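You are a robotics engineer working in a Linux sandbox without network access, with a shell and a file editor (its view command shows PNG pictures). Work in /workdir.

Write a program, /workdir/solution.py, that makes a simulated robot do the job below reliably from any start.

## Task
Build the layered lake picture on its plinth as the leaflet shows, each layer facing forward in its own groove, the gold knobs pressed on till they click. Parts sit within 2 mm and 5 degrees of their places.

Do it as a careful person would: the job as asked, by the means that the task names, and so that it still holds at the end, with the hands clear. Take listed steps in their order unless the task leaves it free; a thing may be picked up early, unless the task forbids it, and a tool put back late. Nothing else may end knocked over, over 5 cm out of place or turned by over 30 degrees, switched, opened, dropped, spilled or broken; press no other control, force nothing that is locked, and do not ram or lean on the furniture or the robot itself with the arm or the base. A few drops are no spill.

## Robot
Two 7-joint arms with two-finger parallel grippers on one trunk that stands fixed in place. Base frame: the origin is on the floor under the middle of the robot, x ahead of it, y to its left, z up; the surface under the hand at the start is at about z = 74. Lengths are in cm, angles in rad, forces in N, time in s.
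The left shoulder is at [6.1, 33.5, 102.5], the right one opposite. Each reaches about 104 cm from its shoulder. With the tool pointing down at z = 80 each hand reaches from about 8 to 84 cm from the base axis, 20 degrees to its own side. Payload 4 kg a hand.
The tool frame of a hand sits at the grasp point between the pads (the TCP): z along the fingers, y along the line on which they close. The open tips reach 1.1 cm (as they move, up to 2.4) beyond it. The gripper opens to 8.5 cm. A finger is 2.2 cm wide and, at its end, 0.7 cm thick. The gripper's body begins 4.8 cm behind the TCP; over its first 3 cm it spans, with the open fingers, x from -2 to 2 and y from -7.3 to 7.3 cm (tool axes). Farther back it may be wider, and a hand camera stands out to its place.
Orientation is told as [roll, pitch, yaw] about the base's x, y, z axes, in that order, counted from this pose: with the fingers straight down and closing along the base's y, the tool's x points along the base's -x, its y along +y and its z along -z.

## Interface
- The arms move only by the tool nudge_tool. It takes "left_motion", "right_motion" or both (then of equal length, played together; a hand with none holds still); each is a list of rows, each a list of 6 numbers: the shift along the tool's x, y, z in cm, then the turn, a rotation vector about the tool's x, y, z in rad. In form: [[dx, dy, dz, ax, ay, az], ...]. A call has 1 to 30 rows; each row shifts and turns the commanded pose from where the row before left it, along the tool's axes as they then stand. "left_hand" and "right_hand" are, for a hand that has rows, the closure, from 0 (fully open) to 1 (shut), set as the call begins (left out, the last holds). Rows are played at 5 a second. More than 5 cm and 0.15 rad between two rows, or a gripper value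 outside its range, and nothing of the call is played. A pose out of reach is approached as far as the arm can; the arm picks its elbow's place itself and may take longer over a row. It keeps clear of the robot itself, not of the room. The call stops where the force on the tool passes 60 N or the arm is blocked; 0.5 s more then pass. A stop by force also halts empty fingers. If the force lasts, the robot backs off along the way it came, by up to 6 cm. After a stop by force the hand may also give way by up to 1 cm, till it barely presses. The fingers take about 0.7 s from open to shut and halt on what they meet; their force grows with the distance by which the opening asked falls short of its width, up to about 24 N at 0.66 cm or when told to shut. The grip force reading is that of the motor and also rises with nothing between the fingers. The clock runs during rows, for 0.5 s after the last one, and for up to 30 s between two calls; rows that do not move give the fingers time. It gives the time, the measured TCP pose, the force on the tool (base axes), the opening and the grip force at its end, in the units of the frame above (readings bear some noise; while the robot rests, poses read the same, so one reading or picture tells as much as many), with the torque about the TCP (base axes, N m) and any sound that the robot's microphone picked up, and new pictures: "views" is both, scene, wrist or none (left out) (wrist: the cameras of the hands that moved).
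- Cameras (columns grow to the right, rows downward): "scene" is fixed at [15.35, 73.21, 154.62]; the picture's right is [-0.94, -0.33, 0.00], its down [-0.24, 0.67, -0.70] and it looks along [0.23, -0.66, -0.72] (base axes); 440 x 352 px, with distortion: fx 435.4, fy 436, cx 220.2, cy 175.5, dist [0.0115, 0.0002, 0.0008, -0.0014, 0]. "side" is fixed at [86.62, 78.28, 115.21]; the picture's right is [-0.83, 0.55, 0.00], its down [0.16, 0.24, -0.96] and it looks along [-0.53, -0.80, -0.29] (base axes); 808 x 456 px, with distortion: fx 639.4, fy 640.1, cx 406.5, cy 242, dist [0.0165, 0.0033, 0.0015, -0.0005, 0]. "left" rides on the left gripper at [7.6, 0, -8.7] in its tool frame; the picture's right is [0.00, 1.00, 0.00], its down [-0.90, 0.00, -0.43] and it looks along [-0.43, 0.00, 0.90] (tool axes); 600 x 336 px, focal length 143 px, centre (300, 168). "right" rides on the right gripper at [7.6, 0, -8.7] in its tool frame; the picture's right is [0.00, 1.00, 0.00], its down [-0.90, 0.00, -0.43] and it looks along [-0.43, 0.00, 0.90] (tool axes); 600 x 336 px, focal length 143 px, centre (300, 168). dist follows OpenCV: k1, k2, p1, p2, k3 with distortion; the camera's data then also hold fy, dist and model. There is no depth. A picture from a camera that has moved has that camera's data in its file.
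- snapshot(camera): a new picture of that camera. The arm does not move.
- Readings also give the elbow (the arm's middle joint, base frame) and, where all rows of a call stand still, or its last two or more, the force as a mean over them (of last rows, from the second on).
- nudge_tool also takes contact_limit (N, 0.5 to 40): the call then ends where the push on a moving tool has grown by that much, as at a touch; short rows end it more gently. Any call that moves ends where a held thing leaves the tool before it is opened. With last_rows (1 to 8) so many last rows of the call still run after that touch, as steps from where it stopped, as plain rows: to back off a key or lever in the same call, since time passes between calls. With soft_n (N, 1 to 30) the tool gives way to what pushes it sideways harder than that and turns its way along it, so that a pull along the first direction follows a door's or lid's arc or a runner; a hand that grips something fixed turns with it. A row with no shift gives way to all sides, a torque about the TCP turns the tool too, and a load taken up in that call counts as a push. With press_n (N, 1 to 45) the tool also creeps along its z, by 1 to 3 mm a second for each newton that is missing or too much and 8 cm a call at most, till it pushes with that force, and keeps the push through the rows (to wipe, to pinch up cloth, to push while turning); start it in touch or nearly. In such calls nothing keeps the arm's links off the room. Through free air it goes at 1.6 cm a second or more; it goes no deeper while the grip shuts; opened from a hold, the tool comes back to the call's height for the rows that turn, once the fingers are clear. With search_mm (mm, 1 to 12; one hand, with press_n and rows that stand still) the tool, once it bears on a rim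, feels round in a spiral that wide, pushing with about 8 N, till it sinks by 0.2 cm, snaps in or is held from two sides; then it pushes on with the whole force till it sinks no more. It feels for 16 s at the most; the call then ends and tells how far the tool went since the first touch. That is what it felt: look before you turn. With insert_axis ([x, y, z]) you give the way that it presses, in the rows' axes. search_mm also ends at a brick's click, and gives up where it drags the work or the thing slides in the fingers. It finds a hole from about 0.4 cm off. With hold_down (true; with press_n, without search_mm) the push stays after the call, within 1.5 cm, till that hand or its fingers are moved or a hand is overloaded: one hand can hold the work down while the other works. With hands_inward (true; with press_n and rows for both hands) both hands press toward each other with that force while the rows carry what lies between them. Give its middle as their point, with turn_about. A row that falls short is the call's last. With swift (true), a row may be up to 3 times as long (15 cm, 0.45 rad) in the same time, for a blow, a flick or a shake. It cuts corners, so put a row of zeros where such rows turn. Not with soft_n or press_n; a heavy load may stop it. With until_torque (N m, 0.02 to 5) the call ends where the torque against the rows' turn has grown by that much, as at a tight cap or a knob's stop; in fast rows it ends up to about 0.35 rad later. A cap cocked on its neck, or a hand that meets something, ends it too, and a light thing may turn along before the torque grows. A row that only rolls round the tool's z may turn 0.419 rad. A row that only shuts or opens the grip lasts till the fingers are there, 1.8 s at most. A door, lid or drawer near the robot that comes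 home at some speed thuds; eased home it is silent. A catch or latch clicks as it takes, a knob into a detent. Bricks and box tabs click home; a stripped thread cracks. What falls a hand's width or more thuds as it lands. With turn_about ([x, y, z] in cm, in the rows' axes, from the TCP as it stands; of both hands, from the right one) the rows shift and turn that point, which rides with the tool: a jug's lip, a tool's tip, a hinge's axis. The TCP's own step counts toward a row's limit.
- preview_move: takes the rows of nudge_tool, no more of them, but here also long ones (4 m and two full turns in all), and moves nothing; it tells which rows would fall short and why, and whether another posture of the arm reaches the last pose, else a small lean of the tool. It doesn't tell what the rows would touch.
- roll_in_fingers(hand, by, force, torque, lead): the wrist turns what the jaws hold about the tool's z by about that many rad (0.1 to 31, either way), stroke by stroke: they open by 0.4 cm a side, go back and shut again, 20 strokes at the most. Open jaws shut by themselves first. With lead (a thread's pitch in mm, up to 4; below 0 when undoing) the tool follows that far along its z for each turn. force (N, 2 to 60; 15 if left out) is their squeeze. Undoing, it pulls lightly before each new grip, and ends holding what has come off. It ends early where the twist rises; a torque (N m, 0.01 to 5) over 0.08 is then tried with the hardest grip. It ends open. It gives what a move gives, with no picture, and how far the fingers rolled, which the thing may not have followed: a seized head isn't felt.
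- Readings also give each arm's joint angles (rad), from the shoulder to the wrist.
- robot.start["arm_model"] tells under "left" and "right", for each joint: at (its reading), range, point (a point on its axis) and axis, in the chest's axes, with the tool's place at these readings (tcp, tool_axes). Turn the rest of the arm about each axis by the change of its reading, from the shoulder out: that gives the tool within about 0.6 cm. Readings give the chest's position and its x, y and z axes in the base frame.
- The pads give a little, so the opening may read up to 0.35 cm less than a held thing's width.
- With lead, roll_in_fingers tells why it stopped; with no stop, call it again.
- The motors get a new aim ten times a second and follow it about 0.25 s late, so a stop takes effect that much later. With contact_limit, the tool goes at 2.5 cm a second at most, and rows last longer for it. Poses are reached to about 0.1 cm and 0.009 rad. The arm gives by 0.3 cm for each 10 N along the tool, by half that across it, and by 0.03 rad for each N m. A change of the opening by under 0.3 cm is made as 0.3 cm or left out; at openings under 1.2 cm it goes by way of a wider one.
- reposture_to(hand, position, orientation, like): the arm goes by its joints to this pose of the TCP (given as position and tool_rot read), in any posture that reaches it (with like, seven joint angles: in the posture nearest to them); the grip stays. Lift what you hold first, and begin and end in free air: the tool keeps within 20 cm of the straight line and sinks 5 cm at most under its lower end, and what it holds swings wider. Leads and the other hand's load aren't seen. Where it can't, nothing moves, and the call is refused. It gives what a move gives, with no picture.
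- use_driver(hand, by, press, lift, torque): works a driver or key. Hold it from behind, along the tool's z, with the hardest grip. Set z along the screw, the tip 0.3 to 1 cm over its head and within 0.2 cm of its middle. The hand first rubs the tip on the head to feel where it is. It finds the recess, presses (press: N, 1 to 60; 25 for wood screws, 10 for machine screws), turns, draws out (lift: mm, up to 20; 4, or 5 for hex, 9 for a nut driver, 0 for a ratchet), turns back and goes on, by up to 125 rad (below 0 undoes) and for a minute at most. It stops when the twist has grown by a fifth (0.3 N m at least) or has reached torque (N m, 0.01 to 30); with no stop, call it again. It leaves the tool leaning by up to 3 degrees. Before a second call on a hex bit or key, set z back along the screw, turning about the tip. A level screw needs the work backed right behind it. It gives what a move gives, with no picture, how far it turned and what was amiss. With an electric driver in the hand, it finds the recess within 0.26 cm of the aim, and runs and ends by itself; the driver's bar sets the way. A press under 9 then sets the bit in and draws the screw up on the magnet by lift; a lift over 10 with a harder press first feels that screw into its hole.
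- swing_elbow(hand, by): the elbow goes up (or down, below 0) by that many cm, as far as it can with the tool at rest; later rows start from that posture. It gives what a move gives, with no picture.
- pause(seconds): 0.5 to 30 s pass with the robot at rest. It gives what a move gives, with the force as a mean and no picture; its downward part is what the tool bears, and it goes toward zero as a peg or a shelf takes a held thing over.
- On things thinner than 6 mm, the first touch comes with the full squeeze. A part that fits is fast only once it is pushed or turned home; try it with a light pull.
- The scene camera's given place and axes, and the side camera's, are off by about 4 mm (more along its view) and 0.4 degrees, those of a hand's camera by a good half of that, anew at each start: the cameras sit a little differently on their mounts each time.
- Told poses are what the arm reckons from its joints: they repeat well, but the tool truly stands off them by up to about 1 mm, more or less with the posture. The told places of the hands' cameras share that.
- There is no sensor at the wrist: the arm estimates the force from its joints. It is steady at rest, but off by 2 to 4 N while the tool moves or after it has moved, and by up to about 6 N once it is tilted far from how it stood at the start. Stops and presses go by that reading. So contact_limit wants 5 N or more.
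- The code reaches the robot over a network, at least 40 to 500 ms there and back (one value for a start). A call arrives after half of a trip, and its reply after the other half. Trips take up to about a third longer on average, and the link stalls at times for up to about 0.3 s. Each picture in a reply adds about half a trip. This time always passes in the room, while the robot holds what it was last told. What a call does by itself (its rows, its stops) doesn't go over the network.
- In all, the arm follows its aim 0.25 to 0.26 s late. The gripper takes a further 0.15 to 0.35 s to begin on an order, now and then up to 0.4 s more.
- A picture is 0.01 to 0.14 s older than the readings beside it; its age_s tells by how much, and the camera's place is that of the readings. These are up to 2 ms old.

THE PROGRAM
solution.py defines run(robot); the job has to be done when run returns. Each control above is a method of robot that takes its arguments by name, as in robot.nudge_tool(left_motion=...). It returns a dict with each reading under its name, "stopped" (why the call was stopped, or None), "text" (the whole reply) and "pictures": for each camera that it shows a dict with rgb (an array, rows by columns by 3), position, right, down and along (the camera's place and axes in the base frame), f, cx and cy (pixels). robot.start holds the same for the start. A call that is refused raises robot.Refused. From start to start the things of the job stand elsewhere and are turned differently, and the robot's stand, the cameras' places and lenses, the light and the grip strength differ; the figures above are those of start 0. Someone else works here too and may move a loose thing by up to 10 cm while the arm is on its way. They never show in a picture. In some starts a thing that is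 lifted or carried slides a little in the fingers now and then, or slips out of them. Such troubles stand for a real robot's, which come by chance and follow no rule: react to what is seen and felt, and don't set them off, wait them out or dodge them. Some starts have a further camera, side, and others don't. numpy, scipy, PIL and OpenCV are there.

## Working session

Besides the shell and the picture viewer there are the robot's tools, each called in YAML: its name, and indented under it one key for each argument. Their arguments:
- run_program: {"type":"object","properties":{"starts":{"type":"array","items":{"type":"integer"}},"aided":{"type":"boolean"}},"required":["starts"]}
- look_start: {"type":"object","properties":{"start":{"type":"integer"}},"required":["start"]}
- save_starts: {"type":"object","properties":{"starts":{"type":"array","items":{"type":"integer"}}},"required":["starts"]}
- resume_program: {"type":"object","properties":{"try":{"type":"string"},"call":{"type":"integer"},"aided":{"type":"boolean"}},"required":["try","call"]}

Start 0 reads:
time_s: 0.0
left_position: [49.03, 48.97, 103.45]
left_tool_rot: [0.0, 0.0, 0.0]
left_force: [0.0, 0.0, 0.0]
left_moment: [0.0, 0.0, 0.0]
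left_gripper_width: 8.53
left_gripper_force: 0.0
left_joint angles: [0.106, 0.417, 0.707, 1.45, -0.272, 1.372, -2.531]
left_elbow: [23.39, 31.82, 140.79]
right_position: [37.56, 1.67, 107.86]
right_tool_rot: [0.002, 0.0, 0.0]
right_force: [0.0, 0.0, 0.0]
right_moment: [0.0, 0.0, 0.0]
right_gripper_width: 8.53
right_gripper_force: 0.1
right_joint angles: [0.843, 0.379, 0.021, 1.281, -0.009, 1.482, 2.32]
right_elbow: [16.7, -21.8, 141.6]
chest position: [-0.01, -0.01, 102.49]
chest axes: [[1.0, 0.0, 0.0], [0.0, 1.0, 0.0], [0.0, 0.0, 1.0]]
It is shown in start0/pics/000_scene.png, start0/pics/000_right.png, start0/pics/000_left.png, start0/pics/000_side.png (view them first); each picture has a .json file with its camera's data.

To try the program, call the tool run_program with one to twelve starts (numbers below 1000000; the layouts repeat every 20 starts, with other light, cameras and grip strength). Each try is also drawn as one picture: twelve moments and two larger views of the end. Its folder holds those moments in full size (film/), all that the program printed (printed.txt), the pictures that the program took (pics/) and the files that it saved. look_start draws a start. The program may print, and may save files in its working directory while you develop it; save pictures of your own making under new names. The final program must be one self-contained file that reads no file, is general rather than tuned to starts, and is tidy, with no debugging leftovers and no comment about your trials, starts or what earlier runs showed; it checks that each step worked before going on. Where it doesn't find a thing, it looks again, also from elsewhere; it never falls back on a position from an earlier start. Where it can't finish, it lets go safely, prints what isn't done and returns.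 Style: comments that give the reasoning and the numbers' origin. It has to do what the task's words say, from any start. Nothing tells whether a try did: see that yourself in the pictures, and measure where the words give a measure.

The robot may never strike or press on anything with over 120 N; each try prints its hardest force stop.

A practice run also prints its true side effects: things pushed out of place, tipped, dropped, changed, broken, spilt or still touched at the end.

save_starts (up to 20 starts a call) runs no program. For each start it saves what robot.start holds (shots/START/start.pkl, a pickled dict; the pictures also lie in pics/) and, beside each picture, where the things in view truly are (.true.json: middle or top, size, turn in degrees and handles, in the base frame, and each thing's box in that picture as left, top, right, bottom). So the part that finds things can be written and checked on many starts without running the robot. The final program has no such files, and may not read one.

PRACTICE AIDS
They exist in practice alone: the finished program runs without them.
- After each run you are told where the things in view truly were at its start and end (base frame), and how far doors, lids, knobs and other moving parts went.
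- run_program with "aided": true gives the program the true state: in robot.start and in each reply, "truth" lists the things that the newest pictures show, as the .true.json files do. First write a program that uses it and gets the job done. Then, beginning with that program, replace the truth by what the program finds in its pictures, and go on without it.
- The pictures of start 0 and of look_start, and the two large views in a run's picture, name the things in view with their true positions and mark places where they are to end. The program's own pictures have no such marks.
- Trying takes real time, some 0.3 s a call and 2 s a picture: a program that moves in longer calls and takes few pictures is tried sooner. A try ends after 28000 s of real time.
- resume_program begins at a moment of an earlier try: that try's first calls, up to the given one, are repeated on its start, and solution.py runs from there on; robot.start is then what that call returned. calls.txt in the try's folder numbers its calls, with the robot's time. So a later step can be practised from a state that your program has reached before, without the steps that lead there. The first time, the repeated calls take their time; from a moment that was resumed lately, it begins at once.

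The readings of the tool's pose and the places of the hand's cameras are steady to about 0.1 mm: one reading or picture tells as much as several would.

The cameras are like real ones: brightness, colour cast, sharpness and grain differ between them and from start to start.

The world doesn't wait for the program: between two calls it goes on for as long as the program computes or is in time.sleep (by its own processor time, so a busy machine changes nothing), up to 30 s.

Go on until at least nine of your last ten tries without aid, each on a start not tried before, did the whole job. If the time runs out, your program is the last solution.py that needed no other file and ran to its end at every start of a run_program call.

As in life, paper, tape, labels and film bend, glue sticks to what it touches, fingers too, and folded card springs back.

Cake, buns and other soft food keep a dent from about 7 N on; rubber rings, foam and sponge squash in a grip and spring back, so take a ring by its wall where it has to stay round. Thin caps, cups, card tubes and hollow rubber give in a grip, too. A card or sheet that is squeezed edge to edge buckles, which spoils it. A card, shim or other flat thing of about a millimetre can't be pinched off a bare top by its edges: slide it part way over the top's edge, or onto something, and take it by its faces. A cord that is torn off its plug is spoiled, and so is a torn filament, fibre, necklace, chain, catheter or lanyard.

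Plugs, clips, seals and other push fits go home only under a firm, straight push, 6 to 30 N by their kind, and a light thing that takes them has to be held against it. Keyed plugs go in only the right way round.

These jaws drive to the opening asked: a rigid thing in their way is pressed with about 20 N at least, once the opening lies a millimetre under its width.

```bash
cd /workdir; ls -laR . | head -50; cat start0/pics/*.json; nproc; free -g; python3 -c "import cv2, scipy, numpy, sys; print(cv2.__version__, scipy.__version__, numpy.__version__, sys.version)"; pip list 2>/dev/null
```

```text
.:
total 16
drwxr-xr-x  4 agent agent 4096 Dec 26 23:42 .
drwxr-xr-x 22 root  root  4096 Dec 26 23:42 ..
drwxr-xr-x  2 agent agent 4096 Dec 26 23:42 pics
drwxr-xr-x  3 agent agent 4096 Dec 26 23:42 start0

./pics:
total 8
drwxr-xr-x 2 agent agent 4096 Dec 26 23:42 .
drwxr-xr-x 4 agent agent 4096 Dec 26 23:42 ..

./start0:
total 12
drwxr-xr-x 3 agent agent 4096 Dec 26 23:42 .
drwxr-xr-x 4 agent agent 4096 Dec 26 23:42 ..
drwxr-xr-x 2 agent agent 4096 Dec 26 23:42 pics

./start0/pics:
total 1408
drwxr-xr-x 2 agent agent   4096 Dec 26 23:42 .
drwxr-xr-x 3 agent agent   4096 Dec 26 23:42 ..
-rw-r--r-- 1 agent agent    191 Jan  1  1970 000_left.json
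-rw-r--r-- 1 agent agent 308274 Jan  1  1970 000_left.png
-rw-r--r-- 1 agent agent    192 Jan  1  1970 000_right.json
-rw-r--r-- 1 agent agent 334293 Jan  1  1970 000_right.png
-rw-r--r-- 1 agent agent    274 Jan  1  1970 000_scene.json
-rw-r--r-- 1 agent agent 246305 Jan  1  1970 000_scene.png
-rw-r--r-- 1 agent agent    274 Jan  1  1970 000_side.json
-rw-r--r-- 1 agent agent 517752 Jan  1  1970 000_side.png
{"position": [41.42, 49.02, 112.16], "right": [-0.0005, 1.0, -0.0], "down": [0.9025, 0.0005, 0.4307], "along": [0.4307, 0.0002, -0.9025], "f": 143.3, "cx": 300.0, "cy": 168.0, "age_s": 0.118}{"position": [30.06, 1.62, 116.64], "right": [-0.0009, 1.0, 0.0004], "down": [0.9025, 0.0006, 0.4306], "along": [0.4307, 0.0007, -0.9025], "f": 143.3, "cx": 300.0, "cy": 168.0, "age_s": 0.107}{"position": [15.35, 73.21, 154.62], "right": [-0.9434, -0.3315, 0.0], "down": [-0.2371, 0.6748, -0.6989], "along": [0.2317, -0.6593, -0.7153], "f": 435.4, "cx": 220.2, "cy": 175.5, "fy": 436.0, "dist": [0.0115, 0.0002, 0.0008, -0.0014, 0], "model": "radial", "age_s": 0.11}{"position": [86.62, 78.28, 115.21], "right": [-0.8327, 0.5538, 0.0], "down": [0.1591, 0.2392, -0.9578], "along": [-0.5304, -0.7976, -0.2873], "f": 639.4, "cx": 406.5, "cy": 242.0, "fy": 640.1, "dist": [0.0165, 0.0033, 0.0015, -0.0005, 0], "model": "radial", "age_s": 0.127}2
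               total        used        free      shared  buff/cache   available
Mem:               3           0           3           0           0           3
Swap:              0           0           0
4.12.0 1.16.1 2.3.5 3.13.15 (main, Aug  5 2026, 12:25:43) [GCC 15.3.0]
```

View /workdir/start0/pics/000_scene.png

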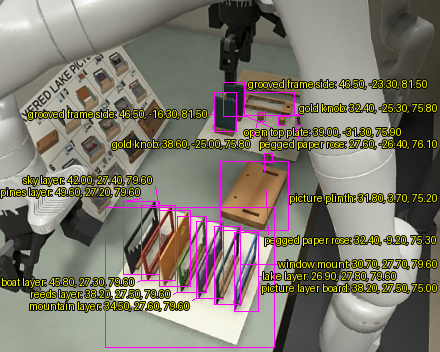

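View /workdir/start0/pics/000_right.png

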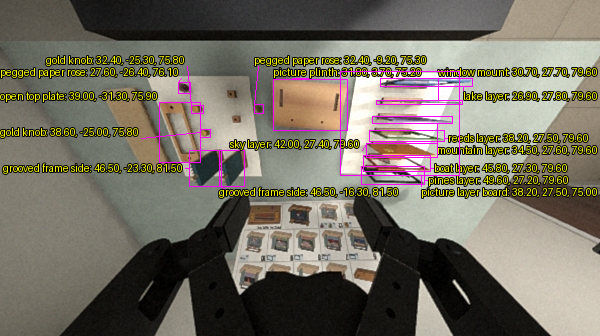

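View /workdir/start0/pics/000_left.png

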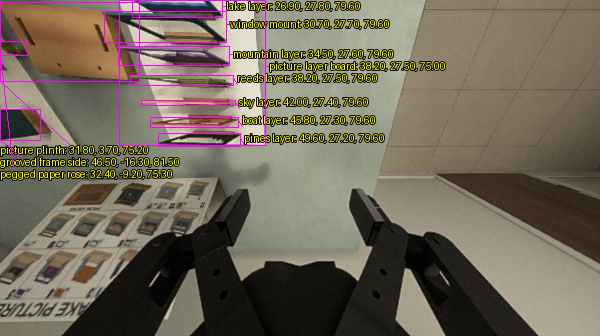

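View /workdir/start0/pics/000_side.png

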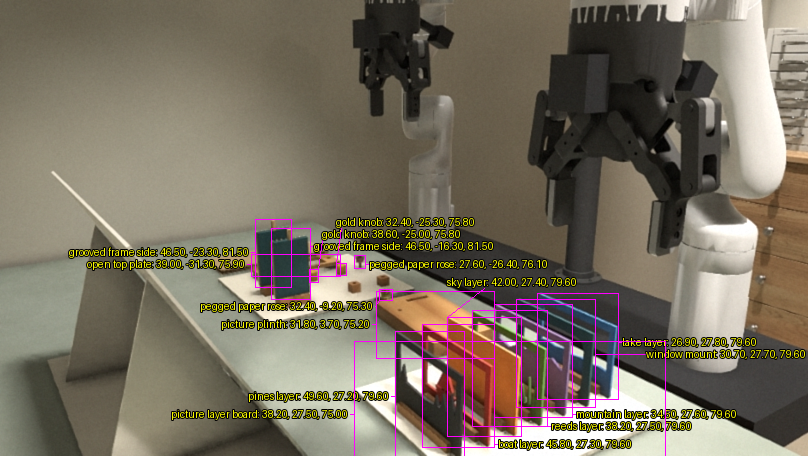

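save_starts:
  starts: [0,1,2,3,4,5,6,7,8,9,10,11,12,13,14,15,16,17,18,19]

```text
shots/0: start.pkl, pics/000_scene.true.json, pics/000_right.true.json, pics/000_left.true.json, pics/000_side.true.json
shots/1: start.pkl, pics/000_scene.true.json, pics/000_right.true.json, pics/000_left.true.json, pics/000_side.true.json
shots/2: start.pkl, pics/000_scene.true.json, pics/000_right.true.json, pics/000_left.true.json, pics/000_side.true.json
shots/3: start.pkl, pics/000_scene.true.json, pics/000_right.true.json, pics/000_left.true.json, pics/000_side.true.json
shots/4: start.pkl, pics/000_scene.true.json, pics/000_right.true.json, pics/000_left.true.json, pics/000_side.true.json
shots/5: start.pkl, pics/000_scene.true.json, pics/000_right.true.json, pics/000_left.true.json, pics/000_side.true.json
shots/6: start.pkl, pics/000_scene.true.json, pics/000_right.true.json, pics/000_left.true.json, pics/000_side.true.json
shots/7: start.pkl, pics/000_scene.true.json, pics/000_right.true.json, pics/000_left.true.json, pics/000_side.true.json
shots/8: start.pkl, pics/000_scene.true.json, pics/000_right.true.json, pics/000_left.true.json, pics/000_side.true.json
shots/9: start.pkl, pics/000_scene.true.json, pics/000_right.true.json, pics/000_left.true.json, pics/000_side.true.json
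shots/10: start.pkl, pics/000_scene.true.json, pics/000_right.true.json, pics/000_left.true.json, pics/000_side.true.json
shots/11: start.pkl, pics/000_scene.true.json, pics/000_right.true.json, pics/000_left.true.json, pics/000_side.true.json
shots/12: start.pkl, pics/000_scene.true.json, pics/000_right.true.json, pics/000_left.true.json, pics/000_side.true.json
shots/13: start.pkl, pics/000_scene.true.json, pics/000_right.true.json, pics/000_left.true.json, pics/000_side.true.json
shots/14: start.pkl, pics/000_scene.true.json, pics/000_right.true.json, pics/000_left.true.json, pics/000_side.true.json
shots/15: start.pkl, pics/000_scene.true.json, pics/000_right.true.json, pics/000_left.true.json, pics/000_side.true.json
shots/16: start.pkl, pics/000_scene.true.json, pics/000_right.true.json, pics/000_left.true.json, pics/000_side.true.json
shots/17: start.pkl, pics/000_scene.true.json, pics/000_right.true.json, pics/000_left.true.json, pics/000_side.true.json
shots/18: start.pkl, pics/000_scene.true.json, pics/000_right.true.json, pics/000_left.true.json, pics/000_side.true.json
shots/19: start.pkl, pics/000_scene.true.json, pics/000_right.true.json, pics/000_left.true.json, pics/000_side.true.json
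```

```bash
cd /workdir; ls -la shots/0 shots/0/pics; cat shots/0/pics/000_right.true.json; echo; python3 -c "
import pickle
s=pickle.load(open('shots/0/start.pkl','rb'))
for k,v in s.items():
    if k=='pictures':
        for c,p in v.items(): print(c,{a:(b if a!='rgb' else b.shape) for a,b in p.items()})
    else: print(k,repr(v))
"
```

```text
shots/0:
total 2732
drwxr-xr-x  3 agent agent    4096 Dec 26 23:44 .
drwxr-xr-x 22 agent agent    4096 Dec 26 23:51 ..
drwxr-xr-x  2 agent agent    4096 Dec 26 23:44 pics
-rw-r--r--  1 agent agent 2784806 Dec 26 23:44 start.pkl

shots/0/pics:
total 1376
drwxr-xr-x 2 agent agent   4096 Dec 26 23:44 .
drwxr-xr-x 3 agent agent   4096 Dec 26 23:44 ..
-rw-r--r-- 1 agent agent    191 Jan  1  1970 000_left.json
-rw-r--r-- 1 agent agent 298811 Jan  1  1970 000_left.png
-rw-r--r-- 1 agent agent   2503 Jan  1  1970 000_left.true.json
-rw-r--r-- 1 agent agent    192 Jan  1  1970 000_right.json
-rw-r--r-- 1 agent agent 326691 Jan  1  1970 000_right.png
-rw-r--r-- 1 agent agent   2666 Jan  1  1970 000_right.true.json
-rw-r--r-- 1 agent agent    274 Jan  1  1970 000_scene.json
-rw-r--r-- 1 agent agent 223966 Jan  1  1970 000_scene.png
-rw-r--r-- 1 agent agent   2669 Jan  1  1970 000_scene.true.json
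-rw-r--r-- 1 agent agent    274 Jan  1  1970 000_side.json
-rw-r--r-- 1 agent agent 513030 Jan  1  1970 000_side.png
-rw-r--r-- 1 agent agent   2672 Jan  1  1970 000_side.true.json
{"time_s": 0.0, "things": [{"name": "picture plinth", "centre": [31.8, 3.7, 75.2], "size": [18.0, 10.8, 2.4], "yaw": 86.0, "tilt": 0, "foot_top_z": [74.0, 76.4], "box": [273, 79, 347, 130]}, {"name": "grooved frame side", "centre": [46.5, -16.3, 81.5], "size": [1.4, 6.0, 13.0], "yaw": -90.0, "tilt": 0, "foot_top_z": [75.0, 88.0], "box": [219, 150, 244, 186]}, {"name": "grooved frame side", "centre": [46.5, -23.3, 81.5], "size": [1.4, 6.0, 13.0], "yaw": -90.0, "tilt": 0, "foot_top_z": [75.0, 88.0], "box": [189, 150, 221, 186]}, {"name": "window mount", "centre": [30.7, 27.7, 79.6], "size": [12.9, 0.3, 9.6], "yaw": -92.0, "tilt": 0, "foot_top_z": [74.8, 84.4], "box": [376, 100, 462, 104]}, {"name": "reeds layer", "centre": [38.2, 27.5, 79.6], "size": [12.9, 0.3, 9.6], "yaw": -92.0, "tilt": 0, "foot_top_z": [74.8, 84.4], "box": [369, 130, 444, 141]}, {"name": "boat layer", "centre": [45.8, 27.3, 79.6], "size": [12.9, 0.3, 9.6], "yaw": -92.0, "tilt": 0, "foot_top_z": [74.8, 84.4], "box": [363, 155, 430, 171]}, {"name": "lake layer", "centre": [26.9, 27.8, 79.6], "size": [12.9, 0.3, 9.6], "yaw": -92.0, "tilt": 0, "foot_top_z": [74.8, 84.4], "box": [380, 78, 472, 86]}, {"name": "pines layer", "centre": [49.6, 27.2, 79.6], "size": [12.9, 0.3, 9.6], "yaw": -92.0, "tilt": 0, "foot_top_z": [74.8, 84.4], "box": [361, 166, 424, 184]}, {"name": "mountain layer", "centre": [34.5, 27.6, 79.6], "size": [12.9, 0.3, 9.6], "yaw": -92.0, "tilt": 0, "foot_top_z": [74.8, 84.4], "box": [372, 116, 452, 123]}, {"name": "sky layer", "centre": [42.0, 27.4, 79.6], "size": [12.9, 0.3, 9.6], "yaw": -92.0, "tilt": 0, "foot_top_z":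 [74.8, 84.4], "box": [366, 143, 437, 157]}, {"name": "open top plate", "centre": [39.0, -31.3, 75.9], "size": [16.4, 5.6, 0.7], "yaw": 0.0, "tilt": 0, "foot_top_z": [75.6, 76.3], "box": [159, 102, 200, 162]}, {"name": "pegged paper rose", "centre": [27.6, -26.4, 76.1], "size": [2.4, 2.4, 2.6], "yaw": -43.0, "tilt": 0, "foot_top_z": [74.8, 77.4], "box": [178, 82, 190, 93]}, {"name": "pegged paper rose", "centre": [32.4, -9.2, 75.3], "size": [2.4, 2.4, 2.6], "yaw": 166.0, "tilt": 0, "foot_top_z": [74.0, 76.6], "box": [254, 104, 263, 113]}, {"name": "gold knob", "centre": [38.6, -25.0, 75.8], "size": [1.9, 1.9, 2.0], "yaw": -116.0, "tilt": 0, "foot_top_z": [74.8, 76.8], "box": [200, 129, 210, 137]}, {"name": "gold knob", "centre": [32.4, -25.3, 75.8], "size": [1.9, 1.9, 2.0], "yaw": 178.0, "tilt": 0, "foot_top_z": [74.8, 76.8], "box": [191, 105, 203, 113]}, {"name": "picture layer board", "centre": [38.2, 27.5, 75.0], "size": [25.0, 28.0, 2.0], "yaw": -92.0, "tilt": 0, "foot_top_z": [74.0, 76.0], "box": [340, 71, 459, 175]}]}
stopped None
text 'time_s: 0.0\nleft_position: [49.03, 48.97, 103.45]\nleft_tool_rot: [0.0, 0.0, 0.0]\nleft_force: [0.0, 0.0, 0.0]\nleft_moment: [0.0, 0.0, 0.0]\nleft_gripper_width: 8.53\nleft_gripper_force: 0.0\nleft_joint angles: [0.106, 0.417, 0.707, 1.45, -0.272, 1.372, -2.531]\nleft_elbow: [23.39, 31.82, 140.79]\nright_position: [37.56, 1.67, 107.86]\nright_tool_rot: [0.002, 0.0, 0.0]\nright_force: [0.0, 0.0, 0.0]\nright_moment: [0.0, 0.0, 0.0]\nright_gripper_width: 8.53\nright_gripper_force: 0.1\nright_joint angles: [0.843, 0.379, 0.021, 1.281, -0.009, 1.482, 2.32]\nright_elbow: [16.7, -21.8, 141.6]\nchest position: [-0.01, -0.01, 102.49]\nchest axes: [[1.0, 0.0, 0.0], [0.0, 1.0, 0.0], [0.0, 0.0, 1.0]]'
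time_s 0.0
left_position [49.03, 48.97, 103.45]
left_tool_rot [0.0, 0.0, 0.0]
left_force [0.0, 0.0, 0.0]
left_moment [0.0, 0.0, 0.0]
left_gripper_width 8.53
left_gripper_force 0.0
left_joint angles [0.106, 0.417, 0.707, 1.45, -0.272, 1.372, -2.531]
left_elbow [23.39, 31.82, 140.79]
right_position [37.56, 1.67, 107.86]
right_tool_rot [0.002, 0.0, 0.0]
right_force [0.0, 0.0, 0.0]
right_moment [0.0, 0.0, 0.0]
right_gripper_width 8.53
right_gripper_force 0.1
right_joint angles [0.843, 0.379, 0.021, 1.281, -0.009, 1.482, 2.32]
right_elbow [16.7, -21.8, 141.6]
chest position [-0.01, -0.01, 102.49]
chest axes [[1.0, 0.0, 0.0], [0.0, 1.0, 0.0], [0.0, 0.0, 1.0]]
scene {'position': array([ 15.35,  73.21, 154.62]), 'right': array([-0.9434, -0.3315,  0.    ]), 'down': array([-0.2371,  0.6748, -0.6989]), 'along': array([ 0.2317, -0.6593, -0.7153]), 'f': 435.4, 'cx': 220.2, 'cy': 175.5, 'fy': 436.0, 'dist': array([ 0.0115,  0.0002,  0.0008, -0.0014,  0.    ]), 'model': 'radial', 'age_s': 0.11, 'rgb': (352, 440, 3)}
right {'position': array([ 30.06,   1.62, 116.64]), 'right': array([-9.e-04,  1.e+00,  4.e-04]), 'down': array([9.025e-01, 6.000e-04, 4.306e-01]), 'along': array([ 4.307e-01,  7.000e-04, -9.025e-01]), 'f': 143.3, 'cx': 300.0, 'cy': 168.0, 'age_s': 0.107, 'rgb': (336, 600, 3)}
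left {'position': array([ 41.42,  49.02, 112.16]), 'right': array([-5.e-04,  1.e+00, -0.e+00]), 'down': array([9.025e-01, 5.000e-04, 4.307e-01]), 'along': array([ 4.307e-01,  2.000e-04, -9.025e-01]), 'f': 143.3, 'cx': 300.0, 'cy': 168.0, 'age_s': 0.118, 'rgb': (336, 600, 3)}
side {'position': array([ 86.62,  78.28, 115.21]), 'right': array([-0.8327,  0.5538,  0.    ]), 'down': array([ 0.1591,  0.2392, -0.9578]), 'along': array([-0.5304, -0.7976, -0.2873]), 'f': 639.4, 'cx': 406.5, 'cy': 242.0, 'fy': 640.1, 'dist': array([ 0.0165,  0.0033,  0.0015, -0.0005,  0.    ]), 'model': 'radial', 'age_s': 0.127, 'rgb': (456, 808, 3)}
arm_model {'left': {'at': [0.10647, 0.41783, 0.70599, 1.45089, -0.27157, 1.37148, -2.5309], 'range': [[-3.05433, 3.05433], [-2.19911, 2.19911], [-3.05433, 3.05433], [0.03491, 2.53073], [-3.05433, 3.05433], [-2.04204, 2.04204], [-3.05433, 3.05433]], 'point': [[6.0, 33.0, -12.84], [6.06, 33.53, 0.0], [14.61, 33.26, 19.23], [23.43, 31.83, 38.29], [40.49, 43.02, 34.01], [49.01, 48.96, 31.92], [49.03, 48.96, 15.18]], 'axis': [[0.0, 0.0, -1.0], [0.1063, 0.9943, 0.0], [0.4035, -0.0431, 0.914], [-0.5088, 0.8196, 0.2633], [0.8033, 0.562, -0.1971], [-0.5732, 0.8194, 0.0003], [0.0005, 0.0007, -1.0]], 'slides': [False, False, False, False, False, False, False], 'tcp': [49.04, 48.97, 0.97], 'tool_axes': [[-1.0, 0.0003, -0.0005], [0.0003, 1.0, 0.0007], [0.0005, 0.0007, -1.0]]}, 'right': {'at': [0.84282, 0.37786, 0.02094, 1.28142, -0.00838, 1.48144, 2.31884], 'range': [[-3.05433, 3.05433], [-2.19911, 2.19911], [-3.05433, 3.05433], [0.03491, 2.53073], [-3.05433, 3.05433], [-2.04204, 2.04204], [-3.05433, 3.05433]], 'point': [[6.0, -33.0, -12.84], [6.4, -33.36, 0.0], [12.04, -27.99, 19.55], [16.74, -21.76, 39.1], [30.39, -6.1, 37.26], [37.56, 1.64, 36.32], [37.55, 1.67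, 19.58]], 'axis': [[0.0, 0.0, 1.0], [-0.7466, 0.6653, 0.0], [-0.2455, -0.2755, -0.9294], [-0.7335, 0.6797, -0.0077], [-0.6775, -0.7302, 0.0883], [-0.733, 0.6802, 0.0007], [-0.0002, -0.0012, 1.0]], 'slides': [False, False, False, False, False, False, False], 'tcp': [37.55, 1.69, 5.37], 'tool_axes': [[-1.0, 0.0001, -0.0002], [0.0001, 1.0, 0.0012], [0.0002, 0.0012, -1.0]]}}
```

```bash
cd /workdir; python3 -c "
import json,pickle,glob
for i in range(20):
    s=pickle.load(open(f'shots/{i}/start.pkl','rb'))
    print('---',i,s['left_position'],s['left_tool_rot'],s['right_position'],s['right_tool_rot'],s['chest position'],[k for k in ['scene','side','left','right'] if k in s], s['right']['f'], s['right']['rgb'].shape, list(s['right'].keys())[7:])
    T={}
    for f in glob.glob(f'shots/{i}/pics/*.true.json'):
        for t in json.load(open(f))['things']:
            T[(t['name'],tuple(t['centre']))]=t
    print('; '.join('%s %s %d'%(k[0].split()[0] if 'picture' not in k[0] else k[0].split()[1],k[1],T[k]['yaw']) for k in sorted(T)))
"
```

```text
Traceback (most recent call last):
  File "<string>", line 5, in <module>
    print('---',i,s['left_position'],s['left_tool_rot'],s['right_position'],s['right_tool_rot'],s['chest position'],[k for k in ['scene','side','left','right'] if k in s], s['right']['f'], s['right']['rgb'].shape, list(s['right'].keys())[7:])
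                                                                                                                                                                            ~^^^^^^^^^
KeyError: 'right'
```

```bash
cd /workdir; mkdir -p v; python3 -c "
import cv2,numpy as np
a=cv2.imread('shots/0/pics/000_right.png');cv2.imwrite('v/a.png',cv2.resize(a[40:300,110:490],None,fx=4,fy=4,interpolation=cv2.INTER_CUBIC))
a=cv2.imread('shots/0/pics/000_side.png');cv2.imwrite('v/b.png',cv2.resize(a[190:,200:680],None,fx=3.2,fy=3.2,interpolation=cv2.INTER_CUBIC))
a=cv2.imread('shots/0/pics/000_scene.png');cv2.imwrite('v/c.png',cv2.resize(a,None,fx=3,fy=3,interpolation=cv2.INTER_CUBIC))
"
```

```text
(no output)
```

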